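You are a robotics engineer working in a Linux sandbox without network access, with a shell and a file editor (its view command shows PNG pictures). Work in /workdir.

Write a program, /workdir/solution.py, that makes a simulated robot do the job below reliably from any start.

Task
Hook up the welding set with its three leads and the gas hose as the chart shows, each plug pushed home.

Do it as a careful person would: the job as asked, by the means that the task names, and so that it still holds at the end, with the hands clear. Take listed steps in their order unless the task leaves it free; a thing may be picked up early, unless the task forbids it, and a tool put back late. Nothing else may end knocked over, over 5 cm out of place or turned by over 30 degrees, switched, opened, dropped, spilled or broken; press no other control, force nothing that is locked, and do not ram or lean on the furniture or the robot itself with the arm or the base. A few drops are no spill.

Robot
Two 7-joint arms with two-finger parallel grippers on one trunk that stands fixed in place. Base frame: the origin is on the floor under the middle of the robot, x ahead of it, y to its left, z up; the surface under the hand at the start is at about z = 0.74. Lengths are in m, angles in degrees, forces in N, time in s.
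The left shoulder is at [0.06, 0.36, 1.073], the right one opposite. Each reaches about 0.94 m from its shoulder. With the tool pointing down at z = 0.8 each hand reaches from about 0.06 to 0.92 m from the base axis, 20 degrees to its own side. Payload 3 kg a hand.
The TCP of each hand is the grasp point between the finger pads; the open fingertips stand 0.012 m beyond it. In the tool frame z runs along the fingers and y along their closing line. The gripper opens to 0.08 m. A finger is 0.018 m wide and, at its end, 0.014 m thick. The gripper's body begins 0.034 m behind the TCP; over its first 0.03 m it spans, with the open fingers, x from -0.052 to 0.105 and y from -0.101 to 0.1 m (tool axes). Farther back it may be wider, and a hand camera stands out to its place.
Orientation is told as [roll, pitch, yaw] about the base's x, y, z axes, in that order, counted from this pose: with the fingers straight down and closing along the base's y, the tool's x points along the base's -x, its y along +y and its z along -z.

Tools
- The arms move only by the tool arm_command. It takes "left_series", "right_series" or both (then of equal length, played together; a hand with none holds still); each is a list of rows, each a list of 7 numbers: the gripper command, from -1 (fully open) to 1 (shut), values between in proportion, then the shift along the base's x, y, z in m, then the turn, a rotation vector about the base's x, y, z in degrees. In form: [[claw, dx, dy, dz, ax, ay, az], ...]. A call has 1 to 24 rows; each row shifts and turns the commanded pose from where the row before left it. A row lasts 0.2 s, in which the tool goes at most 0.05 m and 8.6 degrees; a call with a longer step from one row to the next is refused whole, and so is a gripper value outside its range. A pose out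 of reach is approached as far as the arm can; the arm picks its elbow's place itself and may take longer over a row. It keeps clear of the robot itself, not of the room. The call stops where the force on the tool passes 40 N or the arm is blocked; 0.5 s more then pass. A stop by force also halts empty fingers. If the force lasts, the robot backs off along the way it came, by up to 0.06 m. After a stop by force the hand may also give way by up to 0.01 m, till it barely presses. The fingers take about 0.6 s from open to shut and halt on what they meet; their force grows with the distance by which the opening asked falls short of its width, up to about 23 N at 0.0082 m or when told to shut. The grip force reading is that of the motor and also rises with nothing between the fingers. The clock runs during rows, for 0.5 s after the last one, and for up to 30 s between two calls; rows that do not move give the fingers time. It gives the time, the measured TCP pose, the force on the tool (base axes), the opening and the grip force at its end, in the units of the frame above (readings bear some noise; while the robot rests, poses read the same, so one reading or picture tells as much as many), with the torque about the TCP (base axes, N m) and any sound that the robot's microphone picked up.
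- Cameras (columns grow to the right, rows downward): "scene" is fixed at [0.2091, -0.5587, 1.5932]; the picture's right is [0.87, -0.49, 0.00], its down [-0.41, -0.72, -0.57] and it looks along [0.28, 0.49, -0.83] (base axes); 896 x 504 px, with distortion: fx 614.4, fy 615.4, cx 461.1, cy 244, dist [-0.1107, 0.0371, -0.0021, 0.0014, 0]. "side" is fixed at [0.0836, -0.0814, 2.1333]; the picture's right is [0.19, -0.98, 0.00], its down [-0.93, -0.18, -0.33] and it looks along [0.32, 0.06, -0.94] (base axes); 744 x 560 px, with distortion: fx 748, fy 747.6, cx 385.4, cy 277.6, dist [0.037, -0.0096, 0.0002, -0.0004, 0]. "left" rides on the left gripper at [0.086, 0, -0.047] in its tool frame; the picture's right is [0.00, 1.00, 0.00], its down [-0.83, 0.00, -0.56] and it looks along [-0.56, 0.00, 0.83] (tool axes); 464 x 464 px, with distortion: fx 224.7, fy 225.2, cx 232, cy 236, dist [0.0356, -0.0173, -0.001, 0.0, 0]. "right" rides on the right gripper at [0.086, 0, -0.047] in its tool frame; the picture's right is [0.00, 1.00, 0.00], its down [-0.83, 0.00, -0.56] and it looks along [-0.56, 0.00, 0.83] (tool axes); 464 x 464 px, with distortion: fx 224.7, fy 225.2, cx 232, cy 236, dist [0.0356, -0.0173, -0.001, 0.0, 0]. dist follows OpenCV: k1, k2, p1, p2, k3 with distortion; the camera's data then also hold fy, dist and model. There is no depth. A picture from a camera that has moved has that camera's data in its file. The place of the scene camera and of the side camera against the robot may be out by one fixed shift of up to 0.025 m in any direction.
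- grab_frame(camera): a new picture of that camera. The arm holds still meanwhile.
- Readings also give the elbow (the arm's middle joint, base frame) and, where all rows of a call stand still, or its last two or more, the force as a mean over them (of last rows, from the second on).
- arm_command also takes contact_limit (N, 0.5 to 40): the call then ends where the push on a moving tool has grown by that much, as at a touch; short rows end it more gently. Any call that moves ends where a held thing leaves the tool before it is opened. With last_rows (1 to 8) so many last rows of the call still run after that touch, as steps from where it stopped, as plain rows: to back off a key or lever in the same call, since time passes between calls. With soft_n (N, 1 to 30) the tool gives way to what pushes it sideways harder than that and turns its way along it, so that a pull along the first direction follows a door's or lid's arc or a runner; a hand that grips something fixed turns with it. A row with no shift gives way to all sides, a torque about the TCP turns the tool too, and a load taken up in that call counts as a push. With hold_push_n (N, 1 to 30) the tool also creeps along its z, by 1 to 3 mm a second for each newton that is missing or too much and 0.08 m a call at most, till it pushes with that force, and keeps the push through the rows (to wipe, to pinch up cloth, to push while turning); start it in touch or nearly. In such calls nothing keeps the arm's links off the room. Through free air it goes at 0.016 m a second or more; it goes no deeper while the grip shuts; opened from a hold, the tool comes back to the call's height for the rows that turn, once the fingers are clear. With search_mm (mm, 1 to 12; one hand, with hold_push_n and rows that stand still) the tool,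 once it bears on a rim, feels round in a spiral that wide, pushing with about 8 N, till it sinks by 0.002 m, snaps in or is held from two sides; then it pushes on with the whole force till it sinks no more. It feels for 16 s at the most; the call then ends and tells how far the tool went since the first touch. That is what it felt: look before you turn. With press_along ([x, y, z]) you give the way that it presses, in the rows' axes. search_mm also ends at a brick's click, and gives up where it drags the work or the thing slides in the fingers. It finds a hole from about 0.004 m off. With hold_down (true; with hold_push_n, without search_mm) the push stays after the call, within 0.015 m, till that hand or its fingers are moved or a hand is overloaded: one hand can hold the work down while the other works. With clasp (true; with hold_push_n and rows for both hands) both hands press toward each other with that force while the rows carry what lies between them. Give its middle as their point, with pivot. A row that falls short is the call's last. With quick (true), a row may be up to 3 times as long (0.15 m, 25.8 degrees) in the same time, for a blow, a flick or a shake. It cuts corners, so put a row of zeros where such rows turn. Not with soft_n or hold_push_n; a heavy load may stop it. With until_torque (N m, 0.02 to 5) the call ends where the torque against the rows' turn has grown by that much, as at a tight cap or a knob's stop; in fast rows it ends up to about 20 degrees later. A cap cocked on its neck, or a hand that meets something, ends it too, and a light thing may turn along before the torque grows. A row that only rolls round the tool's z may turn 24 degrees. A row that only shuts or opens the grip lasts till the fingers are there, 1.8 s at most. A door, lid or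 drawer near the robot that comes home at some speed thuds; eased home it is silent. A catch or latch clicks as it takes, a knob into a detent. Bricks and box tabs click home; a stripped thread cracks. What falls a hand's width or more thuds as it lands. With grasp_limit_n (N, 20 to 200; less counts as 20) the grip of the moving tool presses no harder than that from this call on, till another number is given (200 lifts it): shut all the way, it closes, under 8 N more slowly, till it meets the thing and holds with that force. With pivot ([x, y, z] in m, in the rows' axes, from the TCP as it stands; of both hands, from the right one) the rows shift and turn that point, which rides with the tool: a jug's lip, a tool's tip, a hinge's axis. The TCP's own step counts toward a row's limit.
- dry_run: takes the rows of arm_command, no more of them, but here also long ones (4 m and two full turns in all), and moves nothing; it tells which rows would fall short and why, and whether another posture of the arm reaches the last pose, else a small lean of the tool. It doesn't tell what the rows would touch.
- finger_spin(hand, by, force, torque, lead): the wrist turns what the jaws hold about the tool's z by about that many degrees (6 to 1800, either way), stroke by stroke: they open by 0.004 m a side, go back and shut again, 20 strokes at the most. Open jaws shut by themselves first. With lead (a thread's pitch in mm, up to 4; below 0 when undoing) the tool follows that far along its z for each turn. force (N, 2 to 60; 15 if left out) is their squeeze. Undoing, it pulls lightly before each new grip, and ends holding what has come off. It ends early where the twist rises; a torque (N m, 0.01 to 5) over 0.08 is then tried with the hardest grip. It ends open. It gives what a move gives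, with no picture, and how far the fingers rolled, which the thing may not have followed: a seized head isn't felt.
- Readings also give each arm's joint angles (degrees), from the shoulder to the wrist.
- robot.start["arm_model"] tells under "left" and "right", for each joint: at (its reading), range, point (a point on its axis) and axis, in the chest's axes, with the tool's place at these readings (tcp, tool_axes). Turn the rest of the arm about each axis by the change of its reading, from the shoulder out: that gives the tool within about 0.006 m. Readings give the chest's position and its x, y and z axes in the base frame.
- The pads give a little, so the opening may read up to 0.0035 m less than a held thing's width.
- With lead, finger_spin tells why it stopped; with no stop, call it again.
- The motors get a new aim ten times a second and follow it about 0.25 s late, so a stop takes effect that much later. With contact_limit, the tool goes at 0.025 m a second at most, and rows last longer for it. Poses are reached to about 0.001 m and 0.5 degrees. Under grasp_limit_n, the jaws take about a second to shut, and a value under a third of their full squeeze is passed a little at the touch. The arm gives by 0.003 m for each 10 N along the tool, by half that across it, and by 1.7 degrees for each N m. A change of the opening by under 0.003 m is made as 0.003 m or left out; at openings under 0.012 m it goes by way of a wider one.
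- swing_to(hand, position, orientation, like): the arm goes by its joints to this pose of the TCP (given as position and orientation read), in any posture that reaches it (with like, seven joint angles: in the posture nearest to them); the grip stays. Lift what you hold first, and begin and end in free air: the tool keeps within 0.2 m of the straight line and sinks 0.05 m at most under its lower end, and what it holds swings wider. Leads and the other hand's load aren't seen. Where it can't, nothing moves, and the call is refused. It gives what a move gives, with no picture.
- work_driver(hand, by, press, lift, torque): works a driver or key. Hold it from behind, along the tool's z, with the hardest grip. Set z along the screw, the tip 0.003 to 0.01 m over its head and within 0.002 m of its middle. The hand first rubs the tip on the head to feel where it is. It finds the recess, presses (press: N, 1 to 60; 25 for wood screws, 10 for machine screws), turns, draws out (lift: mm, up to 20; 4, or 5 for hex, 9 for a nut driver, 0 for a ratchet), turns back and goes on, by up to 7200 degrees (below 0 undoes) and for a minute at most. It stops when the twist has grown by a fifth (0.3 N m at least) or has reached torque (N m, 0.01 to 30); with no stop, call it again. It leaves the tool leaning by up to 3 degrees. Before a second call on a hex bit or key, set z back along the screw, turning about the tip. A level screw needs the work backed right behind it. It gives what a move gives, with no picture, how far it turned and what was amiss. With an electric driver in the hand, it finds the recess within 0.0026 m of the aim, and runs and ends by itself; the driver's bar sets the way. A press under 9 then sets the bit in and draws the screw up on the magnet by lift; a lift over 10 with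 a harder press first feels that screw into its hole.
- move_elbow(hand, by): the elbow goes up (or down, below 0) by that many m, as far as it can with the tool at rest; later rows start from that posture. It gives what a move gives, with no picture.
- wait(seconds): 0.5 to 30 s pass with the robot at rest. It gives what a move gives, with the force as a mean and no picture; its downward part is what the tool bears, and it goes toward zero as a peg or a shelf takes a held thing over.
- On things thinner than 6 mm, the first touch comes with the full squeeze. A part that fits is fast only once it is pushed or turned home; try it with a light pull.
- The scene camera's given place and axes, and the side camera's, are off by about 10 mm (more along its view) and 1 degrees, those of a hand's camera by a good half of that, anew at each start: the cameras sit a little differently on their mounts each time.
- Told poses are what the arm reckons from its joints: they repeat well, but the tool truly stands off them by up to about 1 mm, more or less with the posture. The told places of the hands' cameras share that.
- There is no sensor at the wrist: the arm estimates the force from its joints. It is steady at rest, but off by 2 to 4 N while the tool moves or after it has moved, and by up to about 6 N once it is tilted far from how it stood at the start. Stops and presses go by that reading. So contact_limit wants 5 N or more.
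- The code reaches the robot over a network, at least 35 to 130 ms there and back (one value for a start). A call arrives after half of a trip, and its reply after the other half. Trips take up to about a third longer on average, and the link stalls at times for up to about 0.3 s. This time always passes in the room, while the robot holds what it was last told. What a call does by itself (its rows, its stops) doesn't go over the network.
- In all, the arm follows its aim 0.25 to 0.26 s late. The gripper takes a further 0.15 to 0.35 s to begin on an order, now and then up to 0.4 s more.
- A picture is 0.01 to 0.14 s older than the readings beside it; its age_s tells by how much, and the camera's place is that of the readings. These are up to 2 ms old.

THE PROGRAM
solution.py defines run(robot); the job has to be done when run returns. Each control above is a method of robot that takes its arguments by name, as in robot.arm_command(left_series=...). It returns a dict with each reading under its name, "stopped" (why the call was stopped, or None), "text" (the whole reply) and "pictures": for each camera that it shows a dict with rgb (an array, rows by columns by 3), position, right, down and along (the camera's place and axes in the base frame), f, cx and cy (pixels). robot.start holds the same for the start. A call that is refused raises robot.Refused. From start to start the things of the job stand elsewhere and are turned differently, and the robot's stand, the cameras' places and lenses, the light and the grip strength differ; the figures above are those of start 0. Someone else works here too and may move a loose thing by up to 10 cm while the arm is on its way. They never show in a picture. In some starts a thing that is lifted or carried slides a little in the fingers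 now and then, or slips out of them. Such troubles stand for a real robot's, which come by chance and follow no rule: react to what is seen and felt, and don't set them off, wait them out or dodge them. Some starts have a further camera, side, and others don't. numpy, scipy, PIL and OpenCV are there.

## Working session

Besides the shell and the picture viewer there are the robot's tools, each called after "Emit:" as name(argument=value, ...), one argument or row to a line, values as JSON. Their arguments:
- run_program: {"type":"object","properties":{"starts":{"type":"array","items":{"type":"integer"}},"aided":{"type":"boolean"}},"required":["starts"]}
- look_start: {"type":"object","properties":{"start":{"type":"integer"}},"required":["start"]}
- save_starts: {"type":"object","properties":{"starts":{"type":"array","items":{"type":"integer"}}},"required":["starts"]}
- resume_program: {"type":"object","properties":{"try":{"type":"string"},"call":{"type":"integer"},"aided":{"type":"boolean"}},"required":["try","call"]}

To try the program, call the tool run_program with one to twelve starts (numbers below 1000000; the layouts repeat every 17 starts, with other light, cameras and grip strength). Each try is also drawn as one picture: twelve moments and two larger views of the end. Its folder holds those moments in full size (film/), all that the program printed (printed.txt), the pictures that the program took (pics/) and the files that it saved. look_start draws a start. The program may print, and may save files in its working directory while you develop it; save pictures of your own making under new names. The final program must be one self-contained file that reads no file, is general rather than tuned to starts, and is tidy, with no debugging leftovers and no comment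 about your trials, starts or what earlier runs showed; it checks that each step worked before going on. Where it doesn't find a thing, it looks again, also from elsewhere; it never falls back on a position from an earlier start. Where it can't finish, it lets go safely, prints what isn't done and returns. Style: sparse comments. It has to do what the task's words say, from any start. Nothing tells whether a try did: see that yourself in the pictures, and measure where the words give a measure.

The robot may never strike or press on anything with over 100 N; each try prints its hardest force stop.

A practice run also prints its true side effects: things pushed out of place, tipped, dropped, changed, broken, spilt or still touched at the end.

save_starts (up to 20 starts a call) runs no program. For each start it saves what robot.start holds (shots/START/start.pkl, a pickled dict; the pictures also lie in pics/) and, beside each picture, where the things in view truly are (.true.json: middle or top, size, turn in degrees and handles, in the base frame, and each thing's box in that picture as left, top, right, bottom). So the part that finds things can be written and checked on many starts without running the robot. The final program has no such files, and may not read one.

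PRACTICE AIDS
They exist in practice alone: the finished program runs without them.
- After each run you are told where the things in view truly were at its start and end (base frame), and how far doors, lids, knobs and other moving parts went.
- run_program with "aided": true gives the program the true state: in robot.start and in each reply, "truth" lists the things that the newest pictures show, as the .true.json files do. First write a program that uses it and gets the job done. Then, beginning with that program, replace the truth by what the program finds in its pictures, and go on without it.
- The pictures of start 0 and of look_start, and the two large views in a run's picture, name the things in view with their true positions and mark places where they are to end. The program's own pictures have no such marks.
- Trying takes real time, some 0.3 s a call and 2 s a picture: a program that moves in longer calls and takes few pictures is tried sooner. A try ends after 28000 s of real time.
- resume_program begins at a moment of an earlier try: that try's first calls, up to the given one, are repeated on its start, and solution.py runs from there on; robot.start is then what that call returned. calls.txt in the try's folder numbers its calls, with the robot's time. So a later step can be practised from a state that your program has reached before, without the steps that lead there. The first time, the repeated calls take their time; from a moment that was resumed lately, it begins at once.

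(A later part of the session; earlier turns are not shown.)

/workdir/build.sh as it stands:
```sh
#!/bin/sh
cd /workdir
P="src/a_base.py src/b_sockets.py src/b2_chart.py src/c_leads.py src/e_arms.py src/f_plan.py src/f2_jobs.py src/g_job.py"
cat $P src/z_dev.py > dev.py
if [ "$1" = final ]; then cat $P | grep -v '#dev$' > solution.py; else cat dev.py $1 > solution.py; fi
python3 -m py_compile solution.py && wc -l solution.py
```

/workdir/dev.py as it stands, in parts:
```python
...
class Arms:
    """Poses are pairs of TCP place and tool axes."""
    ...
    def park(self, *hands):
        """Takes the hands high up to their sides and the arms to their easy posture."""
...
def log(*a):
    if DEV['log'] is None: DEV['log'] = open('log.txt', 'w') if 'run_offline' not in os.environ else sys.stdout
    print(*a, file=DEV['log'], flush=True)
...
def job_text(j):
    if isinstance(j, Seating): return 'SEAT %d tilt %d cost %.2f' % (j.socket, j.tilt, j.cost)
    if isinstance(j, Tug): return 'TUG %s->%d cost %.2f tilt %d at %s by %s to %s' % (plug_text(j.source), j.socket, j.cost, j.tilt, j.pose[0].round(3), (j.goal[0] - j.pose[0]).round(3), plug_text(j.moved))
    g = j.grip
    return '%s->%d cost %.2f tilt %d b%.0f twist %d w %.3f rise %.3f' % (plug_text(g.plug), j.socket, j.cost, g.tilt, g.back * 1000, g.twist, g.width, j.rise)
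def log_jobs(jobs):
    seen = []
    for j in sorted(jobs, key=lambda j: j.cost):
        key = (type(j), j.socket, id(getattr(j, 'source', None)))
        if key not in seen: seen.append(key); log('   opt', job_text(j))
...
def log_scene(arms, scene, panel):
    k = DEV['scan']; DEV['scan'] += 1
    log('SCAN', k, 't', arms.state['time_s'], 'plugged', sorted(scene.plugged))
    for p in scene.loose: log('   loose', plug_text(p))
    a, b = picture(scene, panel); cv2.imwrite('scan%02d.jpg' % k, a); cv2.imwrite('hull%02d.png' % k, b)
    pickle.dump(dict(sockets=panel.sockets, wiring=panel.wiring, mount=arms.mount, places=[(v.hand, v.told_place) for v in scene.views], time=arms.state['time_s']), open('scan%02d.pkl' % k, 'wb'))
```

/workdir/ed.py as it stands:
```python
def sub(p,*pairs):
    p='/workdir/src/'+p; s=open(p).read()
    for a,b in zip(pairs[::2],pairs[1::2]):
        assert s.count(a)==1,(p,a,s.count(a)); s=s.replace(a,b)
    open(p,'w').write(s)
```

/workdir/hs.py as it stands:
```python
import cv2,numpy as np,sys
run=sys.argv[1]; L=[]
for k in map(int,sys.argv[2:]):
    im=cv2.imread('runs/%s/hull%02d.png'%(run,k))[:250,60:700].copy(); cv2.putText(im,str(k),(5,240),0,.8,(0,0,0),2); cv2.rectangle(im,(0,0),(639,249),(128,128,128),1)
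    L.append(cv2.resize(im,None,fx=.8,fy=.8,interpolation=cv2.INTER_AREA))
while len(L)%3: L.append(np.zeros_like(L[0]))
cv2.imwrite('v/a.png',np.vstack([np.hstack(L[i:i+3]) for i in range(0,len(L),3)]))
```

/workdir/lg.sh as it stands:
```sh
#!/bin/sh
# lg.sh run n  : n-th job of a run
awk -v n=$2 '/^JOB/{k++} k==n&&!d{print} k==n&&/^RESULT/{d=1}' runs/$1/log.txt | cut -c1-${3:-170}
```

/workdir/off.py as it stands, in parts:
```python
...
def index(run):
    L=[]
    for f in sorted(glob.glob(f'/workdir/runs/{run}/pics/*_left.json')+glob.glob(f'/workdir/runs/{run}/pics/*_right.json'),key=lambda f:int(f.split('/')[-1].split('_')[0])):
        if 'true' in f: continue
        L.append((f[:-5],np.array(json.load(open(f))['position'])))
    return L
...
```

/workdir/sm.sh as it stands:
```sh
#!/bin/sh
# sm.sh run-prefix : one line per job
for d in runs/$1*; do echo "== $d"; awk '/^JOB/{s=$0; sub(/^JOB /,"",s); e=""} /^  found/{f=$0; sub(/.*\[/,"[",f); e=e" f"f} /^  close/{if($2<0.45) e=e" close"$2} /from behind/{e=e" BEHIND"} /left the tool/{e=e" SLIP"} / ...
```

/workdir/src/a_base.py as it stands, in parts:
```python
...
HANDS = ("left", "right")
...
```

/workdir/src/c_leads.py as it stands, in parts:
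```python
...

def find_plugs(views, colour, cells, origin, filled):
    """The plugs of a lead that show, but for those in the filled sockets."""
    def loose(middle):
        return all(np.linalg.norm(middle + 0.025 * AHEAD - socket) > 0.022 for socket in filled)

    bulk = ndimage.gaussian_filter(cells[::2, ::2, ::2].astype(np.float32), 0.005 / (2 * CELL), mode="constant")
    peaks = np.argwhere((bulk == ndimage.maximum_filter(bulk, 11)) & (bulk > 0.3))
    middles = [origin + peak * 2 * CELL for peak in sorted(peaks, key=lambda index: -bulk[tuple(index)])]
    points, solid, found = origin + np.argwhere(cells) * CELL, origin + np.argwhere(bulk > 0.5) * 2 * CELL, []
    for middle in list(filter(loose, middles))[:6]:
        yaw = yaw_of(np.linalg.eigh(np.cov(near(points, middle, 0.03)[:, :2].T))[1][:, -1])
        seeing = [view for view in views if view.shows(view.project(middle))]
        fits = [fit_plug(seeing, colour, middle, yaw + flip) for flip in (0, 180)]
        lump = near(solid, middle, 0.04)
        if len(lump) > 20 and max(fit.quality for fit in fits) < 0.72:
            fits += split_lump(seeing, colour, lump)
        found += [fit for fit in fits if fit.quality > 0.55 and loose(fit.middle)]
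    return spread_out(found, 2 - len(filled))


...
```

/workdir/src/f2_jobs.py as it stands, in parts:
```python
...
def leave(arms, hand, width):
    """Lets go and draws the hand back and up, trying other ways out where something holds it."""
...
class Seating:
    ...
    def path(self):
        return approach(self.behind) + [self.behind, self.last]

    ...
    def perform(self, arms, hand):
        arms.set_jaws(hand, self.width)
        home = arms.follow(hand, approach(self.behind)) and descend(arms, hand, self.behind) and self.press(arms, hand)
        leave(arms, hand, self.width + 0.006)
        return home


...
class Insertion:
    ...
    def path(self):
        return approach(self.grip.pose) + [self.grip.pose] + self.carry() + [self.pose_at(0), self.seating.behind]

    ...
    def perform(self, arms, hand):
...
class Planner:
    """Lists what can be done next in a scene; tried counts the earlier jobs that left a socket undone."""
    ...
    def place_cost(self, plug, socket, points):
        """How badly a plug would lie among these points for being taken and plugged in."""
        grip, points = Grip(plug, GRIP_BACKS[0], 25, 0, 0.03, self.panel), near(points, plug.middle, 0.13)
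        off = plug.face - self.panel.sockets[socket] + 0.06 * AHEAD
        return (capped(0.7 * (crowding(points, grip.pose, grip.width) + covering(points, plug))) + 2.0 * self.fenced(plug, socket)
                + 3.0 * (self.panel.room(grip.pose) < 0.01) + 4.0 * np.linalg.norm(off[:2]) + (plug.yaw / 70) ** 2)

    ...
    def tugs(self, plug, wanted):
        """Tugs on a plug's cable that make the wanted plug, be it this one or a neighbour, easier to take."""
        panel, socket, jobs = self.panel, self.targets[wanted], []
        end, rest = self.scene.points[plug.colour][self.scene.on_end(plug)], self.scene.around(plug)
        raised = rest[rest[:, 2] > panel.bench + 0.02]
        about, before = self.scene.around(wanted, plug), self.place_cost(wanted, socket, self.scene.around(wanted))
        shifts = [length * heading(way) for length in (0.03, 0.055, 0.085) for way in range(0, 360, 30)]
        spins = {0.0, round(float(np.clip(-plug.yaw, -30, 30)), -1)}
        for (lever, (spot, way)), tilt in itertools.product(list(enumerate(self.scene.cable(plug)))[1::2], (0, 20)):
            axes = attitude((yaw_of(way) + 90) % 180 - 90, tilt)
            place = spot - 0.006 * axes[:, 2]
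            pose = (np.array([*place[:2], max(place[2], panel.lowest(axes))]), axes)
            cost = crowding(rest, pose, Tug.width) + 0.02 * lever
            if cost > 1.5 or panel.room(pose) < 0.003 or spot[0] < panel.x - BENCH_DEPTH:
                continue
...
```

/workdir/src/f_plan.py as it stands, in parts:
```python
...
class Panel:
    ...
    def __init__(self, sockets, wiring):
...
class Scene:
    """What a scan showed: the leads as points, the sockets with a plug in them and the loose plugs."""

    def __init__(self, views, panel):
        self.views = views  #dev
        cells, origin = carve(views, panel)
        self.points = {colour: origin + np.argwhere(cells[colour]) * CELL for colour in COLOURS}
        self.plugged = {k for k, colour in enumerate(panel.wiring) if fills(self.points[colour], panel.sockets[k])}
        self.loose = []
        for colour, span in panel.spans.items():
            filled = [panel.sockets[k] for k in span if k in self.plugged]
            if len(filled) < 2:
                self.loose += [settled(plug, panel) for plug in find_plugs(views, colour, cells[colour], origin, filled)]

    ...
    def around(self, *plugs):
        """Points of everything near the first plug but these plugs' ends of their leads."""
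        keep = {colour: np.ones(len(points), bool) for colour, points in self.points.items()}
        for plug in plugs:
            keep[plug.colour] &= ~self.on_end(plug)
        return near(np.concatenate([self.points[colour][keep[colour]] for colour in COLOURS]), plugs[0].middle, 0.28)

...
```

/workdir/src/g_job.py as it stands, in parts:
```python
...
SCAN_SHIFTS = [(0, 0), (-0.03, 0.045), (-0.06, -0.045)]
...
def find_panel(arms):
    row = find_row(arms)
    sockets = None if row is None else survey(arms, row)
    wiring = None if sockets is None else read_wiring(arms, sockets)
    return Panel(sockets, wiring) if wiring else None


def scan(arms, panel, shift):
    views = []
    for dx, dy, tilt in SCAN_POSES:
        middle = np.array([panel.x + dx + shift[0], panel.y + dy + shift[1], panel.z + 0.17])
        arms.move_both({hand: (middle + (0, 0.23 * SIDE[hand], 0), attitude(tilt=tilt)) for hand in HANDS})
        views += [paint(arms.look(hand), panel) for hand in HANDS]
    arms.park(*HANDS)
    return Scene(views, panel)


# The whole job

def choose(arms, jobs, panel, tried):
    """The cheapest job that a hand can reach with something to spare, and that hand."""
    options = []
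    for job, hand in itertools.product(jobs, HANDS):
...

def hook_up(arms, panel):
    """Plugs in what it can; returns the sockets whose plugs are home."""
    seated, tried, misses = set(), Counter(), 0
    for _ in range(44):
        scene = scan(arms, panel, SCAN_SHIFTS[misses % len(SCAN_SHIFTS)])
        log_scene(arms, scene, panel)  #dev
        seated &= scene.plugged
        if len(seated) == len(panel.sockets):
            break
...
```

```bash
cd /workdir; ./sm.sh 028 170 | sed 's/ 0.7[45][0-9]* *\]/]/' | grep -v -E "^\+.*(\]|BEHIND)$"; ./sm.sh 02[78] 300 | python3 -c "
import sys,re,numpy as np
D={}
for l in sys.stdin:
    m=re.match(r'[+-] (\w+) (\w+) .* b(\d+).* f\[ ?([-\d.]+) ([-\d.]+) ([-\d.]+)',l)
    if m: D.setdefault((m.group(2),m.group(1)),[]).append([float(x) for x in m.groups()[3:]]+['BEHIND' in l])
for k in sorted(D): a=np.array(D[k]); print(k,len(a),a.mean(0).round(1),a.std(0).round(1))"
```

```text
== runs/028_start0
+ right yellow [ 0.536 -0.0837] y-23 q0.77->3 cost 0.11 tilt 28 b28 f[-3.1 1.7 -0.5] BEHIND SLIP
- right TUG yellow [ 0.4954 -0.1816] y-38 q0.86->4 cost 1.23 tilt 0 at [ 0.399 -0.105 0.754] by [0. 0.03 0.003] to yellow [ 0.5206 -0.0932 0.7498] y-8 p0.0 q0.00
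- right yellow [ 0.5201 -0.1081] y-16 q0.75->4 cost -0.33 tilt 28 b28 f[-1.4 -0.1 2.5] BEHIND SLIP
+ left SEAT 4 tilt 28 cost -1.00
END [0, 1, 2, 3, 4, 5, 6, 7]
== runs/028_start13
- left black [0.5154 0.2556] y-28 q0.91->1 cost -0.60 tilt 28 b28 SHORT SHORT f[-17. 0.8 0.6] SHORT SHORT
- left TUG yellow [ 0.481 -0.0166] y-38 q0.82->4 cost 1.24 tilt 0 at [0.387 0.06 0.754] by [0. 0.03 0.003] to yellow [0.5067 0.0706 0.75 ] y-8 p0.0 q0.00
END [0, 1, 2, 3, 4, 5, 6, 7]
== runs/028_start15
- right TUG yellow [0.4956 0.021] y25 q0.89->3 cost 1.10 tilt 20 at [ 0.375 -0.053 0.757] by [-0.026 0.015 0.003] to yellow [ 0.4905 -0.0341 0.7502] y-5 p0.0 q0.00
- right TUG yellow [0.4268 0.0381] y53 q0.88->3 cost 1.53 tilt 0 at [ 0.389 -0.012 0.758] by [-0.026 0.015 0.003] to yellow [0.4208 0.0272 0.7502] y23 p0.0 q0.00
END [0, 1, 2, 3, 4, 5, 6, 7]
== runs/028_start16
+ right blue [ 0.5635 -0.3385] y-57 q0.81->7 cost -0.14 tilt 28 b28 f[-6.6 1.6 1.5] SHORT
- right TUG yellow [ 0.6645 -0.2337] y-8 q0.58->4 cost 1.45 tilt 0 at [ 0.604 -0.227 0.762] by [-0.026 0.015 0.003] to yellow [ 0.6385 -0.2187 0.7498] y-8 p0.0 q0.
- right yellow [ 0.6464 -0.2053] y-1 q0.70->4 cost 1.63 tilt 28 b37 rise 0.034 touch f[-12.1 0.7 -2. ]
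- left yellow [ 0.6507 -0.2152] y-24 q0.68->4 cost 2.43 tilt 28 b28 rise 0.034 touch
- right yellow [ 0.6504 -0.2153] y-26 q0.67->4 cost 3.29 tilt 23 b37 rise 0.034 touch
- left yellow [ 0.6506 -0.2151] y-25 q0.69->4 cost 3.69 tilt 23 b37 rise 0.034 touch
- right TUG yellow [ 0.6507 -0.2152] y-26 q0.67->4 cost 3.49 tilt 20 at [ 0.515 -0.138 0.756] by [-0.027 0.048 0.003] to yellow [ 0.6436 -0.0897 0.7498] y4 p0.0 q0
- right TUG blue [ 0.5945 -0.1158] y46 p-7.4 q0.90->6 cost 1.59 tilt 20 at [ 0.535 -0.176 0.762] by [-0.074 -0.043 0.003] to blue [ 0.5429 -0.1958 0.7488] y16 p-7.
- left TUG yellow [ 0.5479 -0.2255] y-60 q0.73->4 cost 2.34 tilt 20 at [ 0.516 -0.169 0.757] by [-0.026 0.015 0.003] to yellow [ 0.5457 -0.1872 0.7498] y-30 p0.0 q
END [0, 1, 2, 3, 4, 5, 6, 7]
== runs/028_start6
+ right blue [ 0.5637 -0.3554] y-44 p-7.1 q0.75->7 cost -0.60 tilt 28 b28 f[-4.6 3.4 5.6] SHORT
- left black [0.6236 0.3584] y30 q0.90->0 cost -0.09 tilt 28 b33 f[-12.3 -2.6 -4.4]
END [0, 1, 2, 3, 4, 5, 6, 7]
== runs/028_start7
END [0, 1, 2, 3, 4, 5, 6, 7]
('black', 'left') 22 [-5.6  0.2 -0.5  0.4] [3.2 1.4 1.5 0.5]
('blue', 'left') 2 [-4.2 -1.4  0.5  0.5] [0.6 0.4 0.2 0.5]
('blue', 'right') 18 [-5.3 -0.4  1.   0.1] [1.3 1.9 1.3 0.3]
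('red', 'left') 12 [-4.1 -0.4 -0.5  0.1] [1.3 0.9 0.9 0.3]
('red', 'right') 8 [-4.1  0.6  0.6  0.1] [1.2 0.5 1.  0.3]
('yellow', 'left') 11 [-3.8 -0.1  0.2  0.6] [1.1 0.8 0.9 0.5]
('yellow', 'right') 10 [-4.3  0.4  0.6  0.4] [2.8 0.9 1.7 0.5]
```

View /workdir/runs/028_start16/film.png

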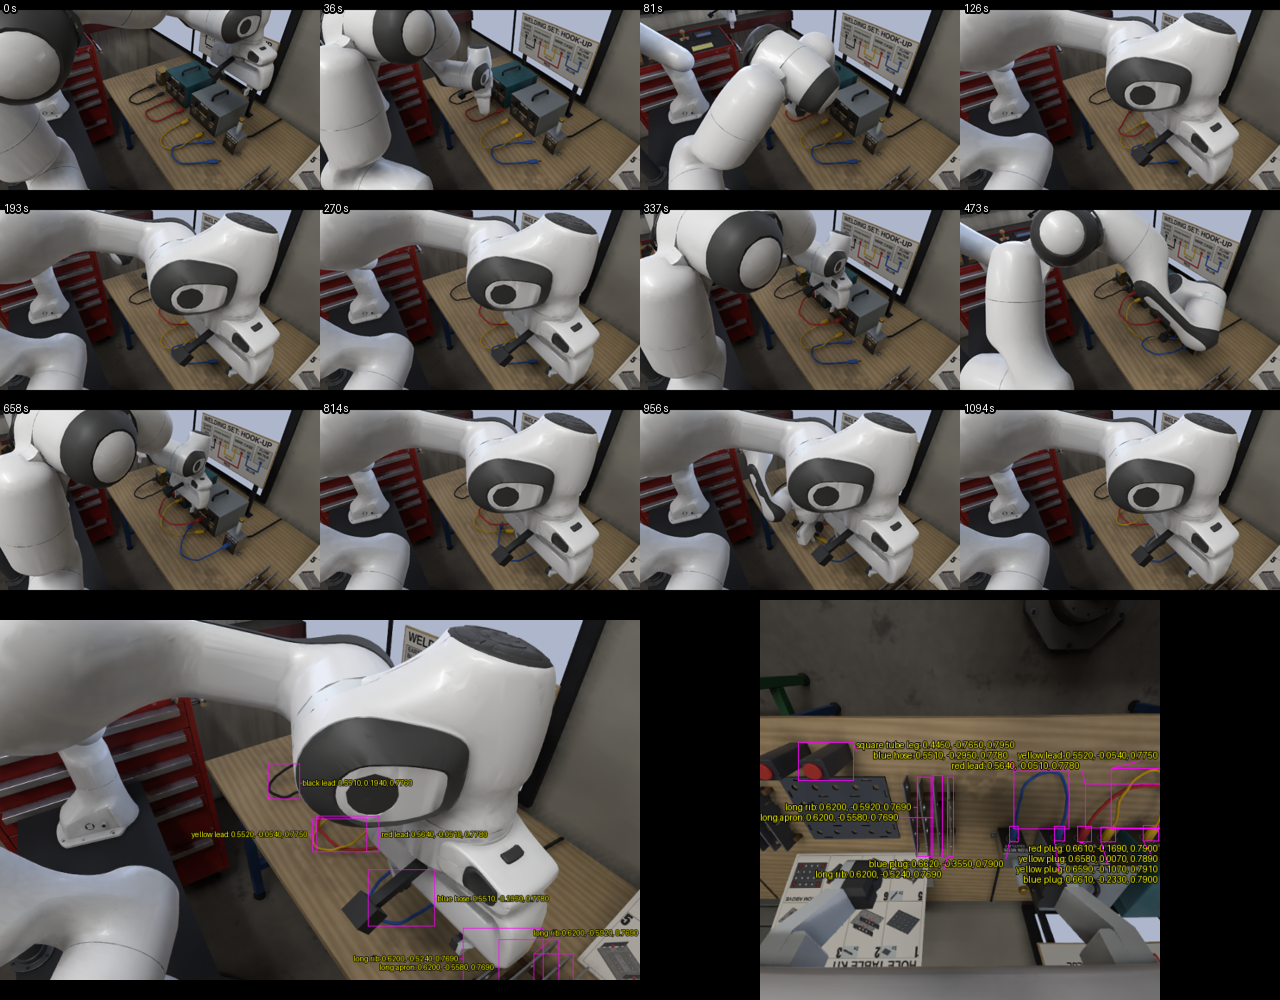

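```bash
cd /workdir && python3 hs.py 028_start16 4 5 6 7 8 11 12 13 14; ./sm.sh 028_start16 110 | cut -c1-110 | head -20; ./lg.sh 028_start16 8 200;  ./lg.sh 028_start16 9 200 | head -9
```

```text
== runs/028_start16
+ right red [ 0.6593 -0.0332 0.7503] y-0 q0.93->5 cost -0.58 tilt 28 b28 f[-4.7 1. 1.1]
+ left red [0.6179 0.0097 0.7503] y33 q0.91->2 cost -0.60 tilt 28 b28 f[-0.8 -1. -2. ]
+ left black [0.6375 0.2518 0.7503] y3 q0.83->0 cost -0.11 tilt 28 b28 f[-6.6 -1.5 -1. ]
+ left black [0.6438 0.1419 0.7503] y-6 q0.92->1 cost -0.59 tilt 28 b28 f[-5.8 -1.7 -0.4] BEHIND
+ right yellow [ 0.6325 -0.1126 0.7498] y3 q0.73->3 cost 0.15 tilt 28 b28 f[-3.8 -0.1 1.5] BEHIND
+ right blue [ 0.5635 -0.3385 0.7488] y-57 q0.81->7 cost -0.14 tilt 28 b28 f[-6.6 1.6 1.5] SHORT
- right TUG yellow [ 0.6645 -0.2337 0.7498] y-8 q0.58->4 cost 1.45 tilt 0 at [ 0.604 -0.227 0.762] by [-0.026 
- right yellow [ 0.6464 -0.2053 0.7498] y-1 q0.70->4 cost 1.63 tilt 28 b37 rise 0.034 touch f[-12.1 0.7 -2. ]
- left yellow [ 0.6507 -0.2152 0.7498] y-24 q0.68->4 cost 2.43 tilt 28 b28 rise 0.034 touch
- right yellow [ 0.6504 -0.2153 0.7498] y-26 q0.67->4 cost 3.29 tilt 23 b37 rise 0.034 touch
- left yellow [ 0.6506 -0.2151 0.7498] y-25 q0.69->4 cost 3.69 tilt 23 b37 rise 0.034 touch
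- right TUG yellow [ 0.6507 -0.2152 0.7498] y-26 q0.67->4 cost 3.49 tilt 20 at [ 0.515 -0.138 0.756] by [-0.02
- right TUG blue [ 0.5945 -0.1158 0.7488] y46 p-7.4 q0.90->6 cost 1.59 tilt 20 at [ 0.535 -0.176 0.762] by [-0
+ right blue [ 0.4988 -0.1543 0.7595] y67 p9.1 q0.92->6 cost -0.04 tilt 18 b37 f[-7.2 2.6 1. ] BEHIND
- left TUG yellow [ 0.5479 -0.2255 0.7498] y-60 q0.73->4 cost 2.34 tilt 20 at [ 0.516 -0.169 0.757] by [-0.026
+ right yellow [ 0.5292 -0.2034 0.7498] y-60 q0.74->4 cost 1.42 tilt 18 b37 f[-3. 0.8 2.9] BEHIND
END [0, 1, 2, 3, 4, 5, 6, 7]
JOB right yellow [ 0.6464 -0.2053  0.7498] y-1 p0.0 q0.70->4 cost 1.63 tilt 28 b37 twist 0 w 0.039 rise 0.034
     t544.4 r [ 0.5794 -0.2037  0.8133] [0.2, -27.9, -1.6] F [-1.5, 0.4, 0.5] o 0.0389 0.0  
  close 0.54
     t546.8 r [ 0.5977 -0.2039  0.7792] [0.2, -27.9, -1.5] F [-0.6, 1.7, 0.8] o 0.0389 0.2  
     t548.8 r [ 0.6083 -0.2048  0.7608] [0.5, -28.5, -1.1] F [-8.0, -2.5, 7.4] o 0.0386 0.1  
     t550.0 r [ 0.6093 -0.205   0.7578] [0.3, -28.3, -1.3] F [-7.1, -4.0, 12.4] o 0.0386 0.1  
     t551.8 r [ 0.6109 -0.2045  0.7569] [-0.6, -28.0, -1.4] F [-2.0, -2.3, 8.2] o 0.0188 39.7  
     t560.9 r [ 0.6212 -0.1077  0.7944] [0.0, -27.6, 0.2] F [-1.8, -1.5, 0.5] o 0.0188 39.1  
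     t561.8 r [ 0.6215 -0.1071  0.7964] [-0.3, -28.0, -0.1] F [-1.7, -1.8, 1.0] o 0.0188 39.1  
     t563.1 r [ 0.6218 -0.1071  0.7973] [0.0, -28.0, 0.0] F [-1.4, -2.4, 0.5] o 0.0188 38.6 stopped in row 3 (right hand): the force on the tool changed by as much as was asked; the comma 
     t580.3 r [ 0.6275 -0.1066  0.7951] [-0.9, -27.3, -0.9] F [-6.1, -9.6, -4.5] o 0.0185 39.1  ['the right tool went since the first touch: [0.0055, 0.0004, -0.0017]']
  found yellow right [-12.1   0.7  -2. ]
     t587.2 r [ 0.6113 -0.1988  0.8341] [0.5, -28.5, -0.4] F [0.2, 0.2, 0.2] o 0.0185 39.4  
     t590.9 r [ 0.6113 -0.1997  0.7624] [0.9, -28.6, -0.7] F [-1.6, -2.6, 4.4] o 0.0185 39.0  
     t593.5 r [ 0.6109 -0.2032  0.7628] [1.8, -28.7, -1.3] F [-0.2, -7.5, 2.0] o 0.0323 0.0  
     t598.0 r [ 0.5823 -0.2007  0.8431] [0.6, -28.6, -0.7] F [0.0, 0.8, 0.3] o 0.0333 0.0  
RESULT 4 False
JOB left yellow [ 0.6507 -0.2152  0.7498] y-24 p0.0 q0.68->4 cost 2.43 tilt 28 b28 twist 0 w 0.027 rise 0.034
     t636.3 l [ 0.5983 -0.1922  0.8145] [-0.1, -28.0, -24.3] F [1.5, -1.3, 0.9] o 0.0271 0.2  
  close 0.67
     t638.2 l [ 0.6055 -0.196   0.7981] [0.4, -27.8, -24.0] F [1.8, -1.7, 2.0] o 0.0267 0.1 stopped in row 2 (left hand): the force on the tool changed by as much as was asked; the comman 
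     t640.0 l [ 0.6048 -0.1966  0.7985] [0.2, -27.8, -24.5] F [0.3, -3.5, 1.2] o 0.032 0.1  
     t644.4 l [ 0.5809 -0.1835  0.8809] [0.1, -27.8, -24.5] F [0.5, -0.6, 0.8] o 0.0327 0.2  
RESULT 4 False
```

View /workdir/v/a.png

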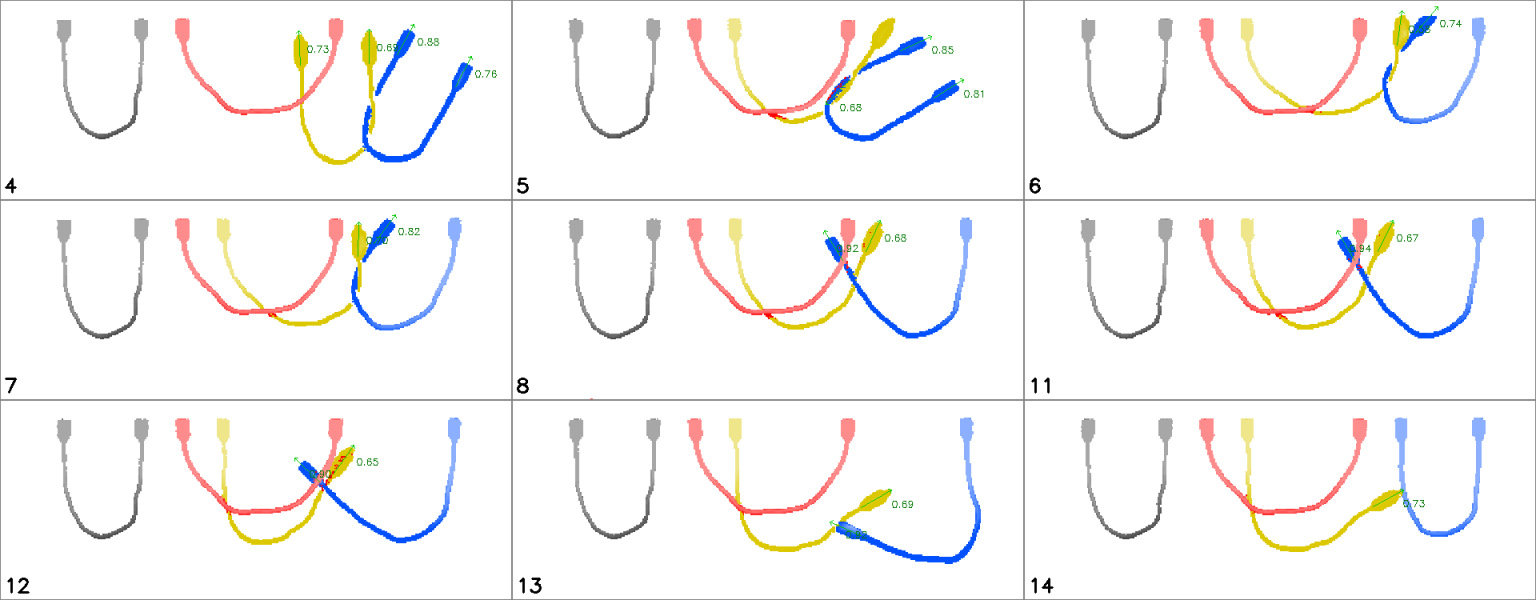

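```bash
cd /workdir && cat src/b2_chart.py; cat > /tmp/e.py <<'E'
import sys; sys.path.insert(0,'/workdir')
from ed import sub
sub('c_leads.py','def find_plugs(views, colour, cells, origin, filled):','def find_plugs(views, colour, cells, origin, filled, least):','fit.quality > 0.55 and','fit.quality > least and',
'''    """The plugs of a lead that show, but for those in the filled sockets."""''','''    """The plugs of a lead that fit the pictures at least so well, but for those in the filled sockets."""''')
sub('f_plan.py','def __init__(self, views, panel):','def __init__(self, views, panel, least=0.55):','origin, filled)]','origin, filled, least)]')
sub('f2_jobs.py','''        about, before = self.scene.around(wanted, plug), self.place_cost(wanted, socket, self.scene.around(wanted))
''','''        about = self.scene.around(wanted, plug)
        before = self.place_cost(wanted, socket, self.scene.around(wanted)) + 0.2 * self.tried[Insertion, socket]
''')
s=open('/workdir/src/g_job.py').read()
a=s.index('def hook_up')
s=s[:a]+'''def hook_up(arms, panel, seated):
    """Looks and does the best job, over and over; keeps the sockets whose plugs are home in seated."""
    tried, misses = Counter(), 0
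    for _ in range(ROUNDS):
        scene = scan(arms, panel, misses)
        log_scene(arms, scene, panel)  #dev
        seated &= scene.plugged
        if len(seated) == len(panel.sockets) or misses > 5:
            return
        planner = Planner(scene, panel, tried)
        jobs = planner.jobs([socket for socket in scene.plugged - seated if tried[Seating, socket] < 4])
        log_jobs(jobs)  #dev
        hand, job = choose(arms, jobs, panel, tried)
        if job is None:
            tried.update([(Insertion, socket) for socket in planner.targets.values()] * 2)
            misses += 1
            continue
        log('JOB', hand, job_text(job))  #dev
        pops, home = arms.heard["pop"], job.perform(arms, hand)
        if arms.heard["pop"] > pops:
            seated.clear()
        if home:
            seated.add(job.socket)
        else:
            tried.update([(type(job), job.socket), (job.socket, hand, job.tilt)])
        log('RESULT', job.socket, job.socket in seated)  #dev
        arms.park(hand)


def run(robot):
    arms, panel, seated = Arms(robot), None, set()
    try:
        arms.park(*HANDS)
        panel = find_panel(arms)
        if panel:
            hook_up(arms, panel, seated)
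    except robot.Refused as refusal:
        print("The robot refused a move:", refusal)
        for hand in HANDS:
            leave(arms, hand, 0.04)
    if panel is None:
        print("Not done: the sockets or the chart could not be made out, so nothing is plugged in.")
        return
    undone = [f"socket {k + 1} ({colour})" for k, colour in enumerate(panel.wiring) if k not in seated]
    print("Not done, from the left: " + ", ".join(undone) if undone else "All plugs are home.")
    log('END', sorted(seated))  #dev
'''
open('/workdir/src/g_job.py','w').write(s)
sub('g_job.py','''def scan(arms, panel, shift):
    views = []
''','''def scan(arms, panel, misses):
    """Pictures the bench from above; after a miss from elsewhere, and accepting plugs that show less well."""
    shift, views = SCAN_SHIFTS[misses % len(SCAN_SHIFTS)], []
''','return Scene(views, panel)','return Scene(views, panel, max(0.55 - 0.06 * misses, 0.37))',
'''# The whole job
''','''# The whole job

ROUNDS = 48

''')
E
python3 /tmp/e.py; ./build.sh
```

```text
# Chart: one coloured stroke under each socket's name, spaced like the sockets

def ink_name(tint):
    red, green, blue = np.log(tint + 0.05)
    strengths = {"red": red - green, "yellow": green - blue, "blue": blue - red, "black": 0.35}
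    return max(strengths, key=strengths.get)


def read_chart(view, sockets):
    """The colour of the lead for each socket, or None."""
    middle = sockets.mean(0)
    sheet = grid([middle[0] + 0.25], middle[1] + np.arange(0.35, -0.35, -0.001), middle[2] + np.arange(0.1, 0.45, 0.002))
    picture = view.sample(view.rgb, sheet[0].swapaxes(0, 1)).astype(np.float32) + 4
    tints = picture / cv2.morphologyEx(picture, cv2.MORPH_CLOSE, np.ones((1, 21), np.uint8))
    spacing = (sockets[:, 1] - sockets[0, 1]) / (sockets[-1, 1] - sockets[0, 1])
    votes = Counter()
    for row in tints:
        columns, _ = find_peaks(1 - row.min(1), height=0.45, prominence=0.3, distance=9)
        names = [ink_name(row[column]) for column in columns]
        for first in range(len(columns) - len(sockets) + 1):
            spots, wiring = columns[first:first + len(sockets)], tuple(names[first:first + len(sockets)])
            fits = np.abs((spots - spots[0]) / (spots[-1] - spots[0]) - spacing).max() < 0.04
            if fits and sorted(wiring) == sorted(COLOURS * 2):
                votes[wiring] += 1
    return next((wiring for wiring, count in votes.most_common(1) if count >= 3), None)
1165 solution.py
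```

Emit:
run_program(
  starts=[18,19,20,21,22,28,29,33],
)

```text
start 18: the program ran to its end; ended at 747 s after 393 calls; force stops 0; side effects: none; picture: runs/029_start18/film.png
truly, at the start (base frame, m): black lead middle [0.464, 0.271, 0.746]; black plug middle [0.579, 0.313, 0.75], turned -96.0 degrees; black plug middle [0.569, 0.209, 0.75], turned -95.0 degrees; red lead middle [0.517, 0.075, 0.746]; red plug middle [0.634, 0.111, 0.75], turned -98.0 degrees; red plug middle [0.619, 0.008, 0.75], turned -98.0 degrees; yellow lead middle [0.39, 0.011, 0.744]; yellow plug middle [0.496, 0.07, 0.75], turned -86.0 degrees; yellow plug middle [0.503, -0.034, 0.75], turned -86.0 degrees; blue hose middle [0.501, -0.336, 0.745]; blue plug middle [0.584, -0.245, 0.748], turned -67.0 degrees; blue plug middle [0.624, -0.34, 0.748], turned -67.0 degrees
truly, at the end (base frame, m): black lead middle [0.551, 0.244, 0.779]; black plug middle [0.661, 0.305, 0.79], turned -90.0 degrees; black plug middle [0.659, 0.183, 0.789], turned -90.0 degrees; red lead middle [0.565, -0.001, 0.779]; red plug middle [0.661, 0.119, 0.79], turned -88.0 degrees; red plug middle [0.661, -0.119, 0.79], turned -92.0 degrees; yellow lead middle [0.551, 0.002, 0.776]; yellow plug middle [0.659, 0.057, 0.791], turned -91.0 degrees; yellow plug middle [0.659, -0.057, 0.789], turned -90.0 degrees; blue hose middle [0.551, -0.244, 0.777]; blue plug middle [0.661, -0.183, 0.79], turned -90.0 degrees; blue plug middle [0.662, -0.305, 0.79], turned -90.0 degrees; job card middle [0.21, 0.72, 0.96], turned 0.0 degrees; square tube leg middle [0.445, -0.715, 0.795], turned -90.0 degrees; long apron middle [0.62, -0.508, 0.769], turned 0.0 degrees; long rib middle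 [0.62, -0.474, 0.769], turned 0.0 degrees
All plugs are home.

start 19: the program ran to its end; ended at 1494 s after 804 calls; force stops 0; side effects: none; picture: runs/029_start19/film.png
truly, at the start (base frame, m): black lead middle [0.306, 0.087, 0.746]; black plug middle [0.413, 0.147, 0.75], turned -86.0 degrees; black plug middle [0.42, 0.043, 0.75], turned -86.0 degrees; red lead middle [0.421, 0.092, 0.765]; red plug middle [0.532, 0.14, 0.75], turned -93.0 degrees; red plug middle [0.526, 0.036, 0.75], turned -93.0 degrees; yellow lead middle [0.385, -0.081, 0.745]; yellow plug middle [0.506, -0.096, 0.75], turned -123.0 degrees; yellow plug middle [0.45, -0.184, 0.75], turned -123.0 degrees; blue hose middle [0.392, -0.29, 0.745]; blue plug middle [0.508, -0.247, 0.748], turned -94.0 degrees; blue plug middle [0.5, -0.35, 0.748], turned -94.0 degrees
truly, at the end (base frame, m): black lead middle [0.451, 0.194, 0.776]; black plug middle [0.561, 0.255, 0.789], turned -89.0 degrees; black plug middle [0.561, 0.133, 0.789], turned -90.0 degrees; red lead middle [0.464, -0.05, 0.792]; red plug middle [0.561, 0.069, 0.79], turned -88.0 degrees; red plug middle [0.56, -0.169, 0.79], turned -93.0 degrees; yellow lead middle [0.45, -0.055, 0.793]; yellow plug middle [0.559, 0.007, 0.791], turned -87.0 degrees; yellow plug middle [0.559, -0.107, 0.79], turned -89.0 degrees; blue hose middle [0.451, -0.293, 0.778]; blue plug middle [0.562, -0.233, 0.79], turned -90.0 degrees; blue plug middle [0.562, -0.355, 0.79], turned -91.0 degrees; long rib middle [0.52, -0.524, 0.769], turned 0.0 degrees; long apron middle [0.52, -0.558, 0.769], turned 0.0 degrees; long rib middle [0.52, -0.592, 0.769], turned 0.0 degrees; long apron middle [0.52, -0.626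, 0.769], turned 0.0 degrees
All plugs are home.

start 20: the program ran to its end; ended at 946 s after 515 calls; force stops 0; side effects: none; picture: runs/029_start20/film.png
truly, at the start (base frame, m): black lead middle [0.461, 0.273, 0.746]; black plug middle [0.565, 0.339, 0.75], turned -83.0 degrees; black plug middle [0.578, 0.236, 0.75], turned -83.0 degrees; red lead middle [0.432, 0.065, 0.746]; red plug middle [0.535, 0.131, 0.75], turned -82.0 degrees; red plug middle [0.548, 0.028, 0.75], turned -82.0 degrees; yellow lead middle [0.405, -0.092, 0.745]; yellow plug middle [0.506, -0.024, 0.75], turned -82.0 degrees; yellow plug middle [0.521, -0.128, 0.75], turned -81.0 degrees; blue hose middle [0.451, -0.181, 0.747]; blue plug middle [0.572, -0.179, 0.748], turned -114.0 degrees; blue plug middle [0.538, -0.267, 0.748], turned -110.0 degrees; long rib middle [0.57, -0.474, 0.769], turned 0.0 degrees; long apron middle [0.57, -0.508, 0.769], turned 0.0 degrees
truly, at the end (base frame, m): black lead middle [0.501, 0.243, 0.777]; black plug middle [0.61, 0.305, 0.79], turned -90.0 degrees; black plug middle [0.61, 0.183, 0.789], turned -90.0 degrees; red lead middle [0.515, -0.002, 0.774]; red plug middle [0.61, 0.119, 0.79], turned -88.0 degrees; red plug middle [0.61, -0.119, 0.79], turned -92.0 degrees; yellow lead middle [0.534, -0.055, 0.785]; yellow plug middle [0.609, 0.057, 0.789], turned -91.0 degrees; yellow plug middle [0.608, -0.058, 0.791], turned -88.0 degrees; blue hose middle [0.511, -0.211, 0.787]; blue plug middle [0.612, -0.182, 0.79], turned -92.0 degrees; blue plug middle [0.611, -0.304, 0.79], turned -92.0 degrees; square tube leg middle [0.395, -0.715, 0.795], turned -90.0 degrees; long apron middle [0.57, -0.508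, 0.769], turned 0.0 degrees; long rib middle [0.57, -0.474, 0.769], turned 0.0 degrees; long rib middle [0.57, -0.542, 0.769], turned 0.0 degrees
All plugs are home.

start 21: the program ran to its end; ended at 730 s after 408 calls; force stops 0; side effects: none; picture: runs/029_start21/film.png
truly, at the start (base frame, m): black lead middle [0.374, 0.261, 0.746]; black plug middle [0.497, 0.27, 0.75], turned -111.0 degrees; black plug middle [0.459, 0.173, 0.75], turned -111.0 degrees; red lead middle [0.431, 0.137, 0.753]; red plug middle [0.539, 0.187, 0.75], turned -89.0 degrees; red plug middle [0.543, 0.083, 0.75], turned -88.0 degrees; yellow lead middle [0.388, -0.002, 0.745]; yellow plug middle [0.507, 0.021, 0.75], turned -105.0 degrees; yellow plug middle [0.481, -0.08, 0.75], turned -105.0 degrees; blue hose middle [0.279, -0.268, 0.744]; blue plug middle [0.393, -0.222, 0.748], turned -93.0 degrees; blue plug middle [0.388, -0.326, 0.748], turned -93.0 degrees; long rib middle [0.52, -0.524, 0.769], turned 0.0 degrees
truly, at the end (base frame, m): black lead middle [0.451, 0.195, 0.777]; black plug middle [0.561, 0.255, 0.79], turned -91.0 degrees; black plug middle [0.56, 0.133, 0.789], turned -91.0 degrees; red lead middle [0.465, -0.046, 0.786]; red plug middle [0.56, 0.069, 0.79], turned -88.0 degrees; red plug middle [0.56, -0.169, 0.79], turned -92.0 degrees; yellow lead middle [0.451, -0.05, 0.775]; yellow plug middle [0.558, 0.007, 0.79], turned -90.0 degrees; yellow plug middle [0.559, -0.107, 0.79], turned -90.0 degrees; blue hose middle [0.45, -0.293, 0.778]; blue plug middle [0.56, -0.233, 0.79], turned -90.0 degrees; blue plug middle [0.562, -0.355, 0.79], turned -91.0 degrees; long rib middle [0.52, -0.524, 0.769], turned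 0.0 degrees; long apron middle [0.52, -0.558, 0.769], turned 0.0 degrees; long rib middle [0.52, -0.592, 0.769], turned 0.0 degrees; long apron middle [0.52, -0.626, 0.769], turned 0.0 degrees
All plugs are home.

start 22: the program ran to its end; ended at 1123 s after 625 calls; force stops 0; side effects: none; picture: runs/029_start22/film.png
truly, at the start (base frame, m): black lead middle [0.437, 0.328, 0.746]; black plug middle [0.526, 0.412, 0.75], turned -72.0 degrees; black plug middle [0.559, 0.313, 0.75], turned -72.0 degrees; red lead middle [0.449, 0.166, 0.748]; red plug middle [0.544, 0.242, 0.75], turned -77.0 degrees; red plug middle [0.569, 0.142, 0.751], turned -77.0 degrees; yellow lead middle [0.471, 0.094, 0.745]; yellow plug middle [0.592, 0.085, 0.75], turned -119.0 degrees; yellow plug middle [0.54, -0.005, 0.75], turned -120.0 degrees; blue hose middle [0.427, -0.14, 0.745]; blue plug middle [0.544, -0.102, 0.748], turned -96.0 degrees; blue plug middle [0.532, -0.205, 0.748], turned -96.0 degrees
truly, at the end (base frame, m): black lead middle [0.551, 0.343, 0.779]; black plug middle [0.659, 0.405, 0.79], turned -90.0 degrees; black plug middle [0.661, 0.283, 0.79], turned -90.0 degrees; red lead middle [0.564, 0.098, 0.78]; red plug middle [0.66, 0.219, 0.79], turned -88.0 degrees; red plug middle [0.66, -0.019, 0.79], turned -92.0 degrees; yellow lead middle [0.552, 0.099, 0.778]; yellow plug middle [0.659, 0.157, 0.79], turned -90.0 degrees; yellow plug middle [0.659, 0.043, 0.79], turned -88.0 degrees; blue hose middle [0.551, -0.145, 0.778]; blue plug middle [0.662, -0.083, 0.79], turned -89.0 degrees; blue plug middle [0.662, -0.205, 0.79], turned -90.0 degrees; square tube leg middle [0.445, -0.615, 0.795], turned -90.0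 degrees; square tube leg middle [0.445, -0.705, 0.795], turned -90.0 degrees; job card middle [0.21, 0.82, 0.96], turned 0.0 degrees; long apron middle [0.62, -0.476, 0.769], turned 0.0 degrees
All plugs are home.

start 28: the program ran to its end; ended at 810 s after 465 calls; force stops 0; side effects: none; picture: runs/029_start28/film.png
truly, at the start (base frame, m): black lead middle [0.365, 0.261, 0.746]; black plug middle [0.465, 0.323, 0.75], turned -86.0 degrees; black plug middle [0.485, 0.224, 0.75], turned -84.0 degrees; red lead middle [0.324, 0.117, 0.746]; red plug middle [0.45, 0.127, 0.75], turned -109.0 degrees; red plug middle [0.407, 0.035, 0.75], turned -106.0 degrees; yellow lead middle [0.344, -0.087, 0.745]; yellow plug middle [0.463, -0.06, 0.75], turned -103.0 degrees; yellow plug middle [0.439, -0.162, 0.75], turned -103.0 degrees; blue hose middle [0.292, -0.307, 0.745]; blue plug middle [0.381, -0.222, 0.748], turned -71.0 degrees; blue plug middle [0.415, -0.32, 0.748], turned -71.0 degrees; long rib middle [0.47, -0.524, 0.769], turned 0.0 degrees
truly, at the end (base frame, m): black lead middle [0.401, 0.194, 0.778]; black plug middle [0.511, 0.255, 0.79], turned -90.0 degrees; black plug middle [0.51, 0.133, 0.789], turned -90.0 degrees; red lead middle [0.414, -0.05, 0.78]; red plug middle [0.51, 0.069, 0.79], turned -88.0 degrees; red plug middle [0.51, -0.169, 0.79], turned -92.0 degrees; yellow lead middle [0.403, -0.054, 0.773]; yellow plug middle [0.509, 0.007, 0.79], turned -90.0 degrees; yellow plug middle [0.509, -0.107, 0.79], turned -89.0 degrees; blue hose middle [0.401, -0.294, 0.777]; blue plug middle [0.511, -0.233, 0.79], turned -90.0 degrees; blue plug middle [0.512, -0.355, 0.79], turned -90.0 degrees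; long rib middle [0.47, -0.524, 0.769], turned 0.0 degrees; long apron middle [0.47, -0.558, 0.769], turned 0.0 degrees; long rib middle [0.47, -0.592, 0.769], turned 0.0 degrees; long apron middle [0.47, -0.626, 0.769], turned 0.0 degrees
All plugs are home.

start 29: the program ran to its end; ended at 855 s after 457 calls; force stops 0; side effects: none; picture: runs/029_start29/film.png
truly, at the start (base frame, m): black lead middle [0.29, 0.237, 0.749]; black plug middle [0.403, 0.282, 0.751], turned -94.0 degrees; black plug middle [0.399, 0.186, 0.75], turned -91.0 degrees; red lead middle [0.375, 0.271, 0.746]; red plug middle [0.467, 0.351, 0.75], turned -74.0 degrees; red plug middle [0.496, 0.251, 0.75], turned -74.0 degrees; yellow lead middle [0.332, 0.118, 0.745]; yellow plug middle [0.453, 0.135, 0.75], turned -107.0 degrees; yellow plug middle [0.421, 0.036, 0.75], turned -107.0 degrees; blue hose middle [0.345, -0.253, 0.745]; blue plug middle [0.418, -0.154, 0.748], turned -61.0 degrees; blue plug middle [0.468, -0.245, 0.748], turned -61.0 degrees
truly, at the end (base frame, m): black lead middle [0.401, 0.343, 0.776]; black plug middle [0.51, 0.405, 0.789], turned -90.0 degrees; black plug middle [0.511, 0.283, 0.789], turned -90.0 degrees; red lead middle [0.414, 0.1, 0.78]; red plug middle [0.511, 0.219, 0.79], turned -88.0 degrees; red plug middle [0.51, -0.019, 0.79], turned -92.0 degrees; yellow lead middle [0.402, 0.089, 0.773]; yellow plug middle [0.509, 0.156, 0.789], turned -88.0 degrees; yellow plug middle [0.509, 0.042, 0.79], turned -89.0 degrees; blue hose middle [0.401, -0.143, 0.778]; blue plug middle [0.512, -0.083, 0.79], turned -90.0 degrees; blue plug middle [0.512, -0.205, 0.79], turned -91.0 degrees; square tube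 leg middle [0.295, -0.615, 0.795], turned -90.0 degrees; long apron middle [0.47, -0.476, 0.769], turned 0.0 degrees; long rib middle [0.47, -0.442, 0.769], turned 0.0 degrees; long apron middle [0.47, -0.408, 0.769], turned 0.0 degrees
All plugs are home.

start 33: the program ran to its end; ended at 1515 s after 836 calls; force stops 0; side effects: none; picture: runs/029_start33/film.png
truly, at the start (base frame, m): black lead middle [0.516, 0.191, 0.746]; black plug middle [0.624, 0.25, 0.75], turned -87.0 degrees; black plug middle [0.63, 0.146, 0.75], turned -87.0 degrees; red lead middle [0.535, 0.02, 0.746]; red plug middle [0.647, 0.07, 0.75], turned -91.0 degrees; red plug middle [0.645, -0.034, 0.75], turned -91.0 degrees; yellow lead middle [0.509, -0.172, 0.746]; yellow plug middle [0.616, -0.114, 0.75], turned -88.0 degrees; yellow plug middle [0.62, -0.221, 0.751], turned -87.0 degrees; blue hose middle [0.51, -0.271, 0.747]; blue plug middle [0.634, -0.279, 0.748], turned -118.0 degrees; blue plug middle [0.583, -0.37, 0.748], turned -118.0 degrees
truly, at the end (base frame, m): black lead middle [0.551, 0.195, 0.777]; black plug middle [0.661, 0.255, 0.79], turned -90.0 degrees; black plug middle [0.66, 0.133, 0.789], turned -91.0 degrees; red lead middle [0.565, -0.05, 0.777]; red plug middle [0.661, 0.069, 0.79], turned -88.0 degrees; red plug middle [0.66, -0.169, 0.79], turned -93.0 degrees; yellow lead middle [0.552, -0.052, 0.773]; yellow plug middle [0.659, 0.007, 0.789], turned -89.0 degrees; yellow plug middle [0.658, -0.107, 0.79], turned -90.0 degrees; blue hose middle [0.551, -0.292, 0.779]; blue plug middle [0.661, -0.233, 0.79], turned -90.0 degrees; blue plug middle [0.661, -0.355, 0.79], turned -90.0 degrees; job card middle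 [0.21, 0.67, 0.96], turned 0.0 degrees; long rib middle [0.62, -0.524, 0.769], turned 0.0 degrees; square tube leg middle [0.445, -0.765, 0.795], turned -90.0 degrees; long apron middle [0.62, -0.558, 0.769], turned 0.0 degrees
All plugs are home.
```

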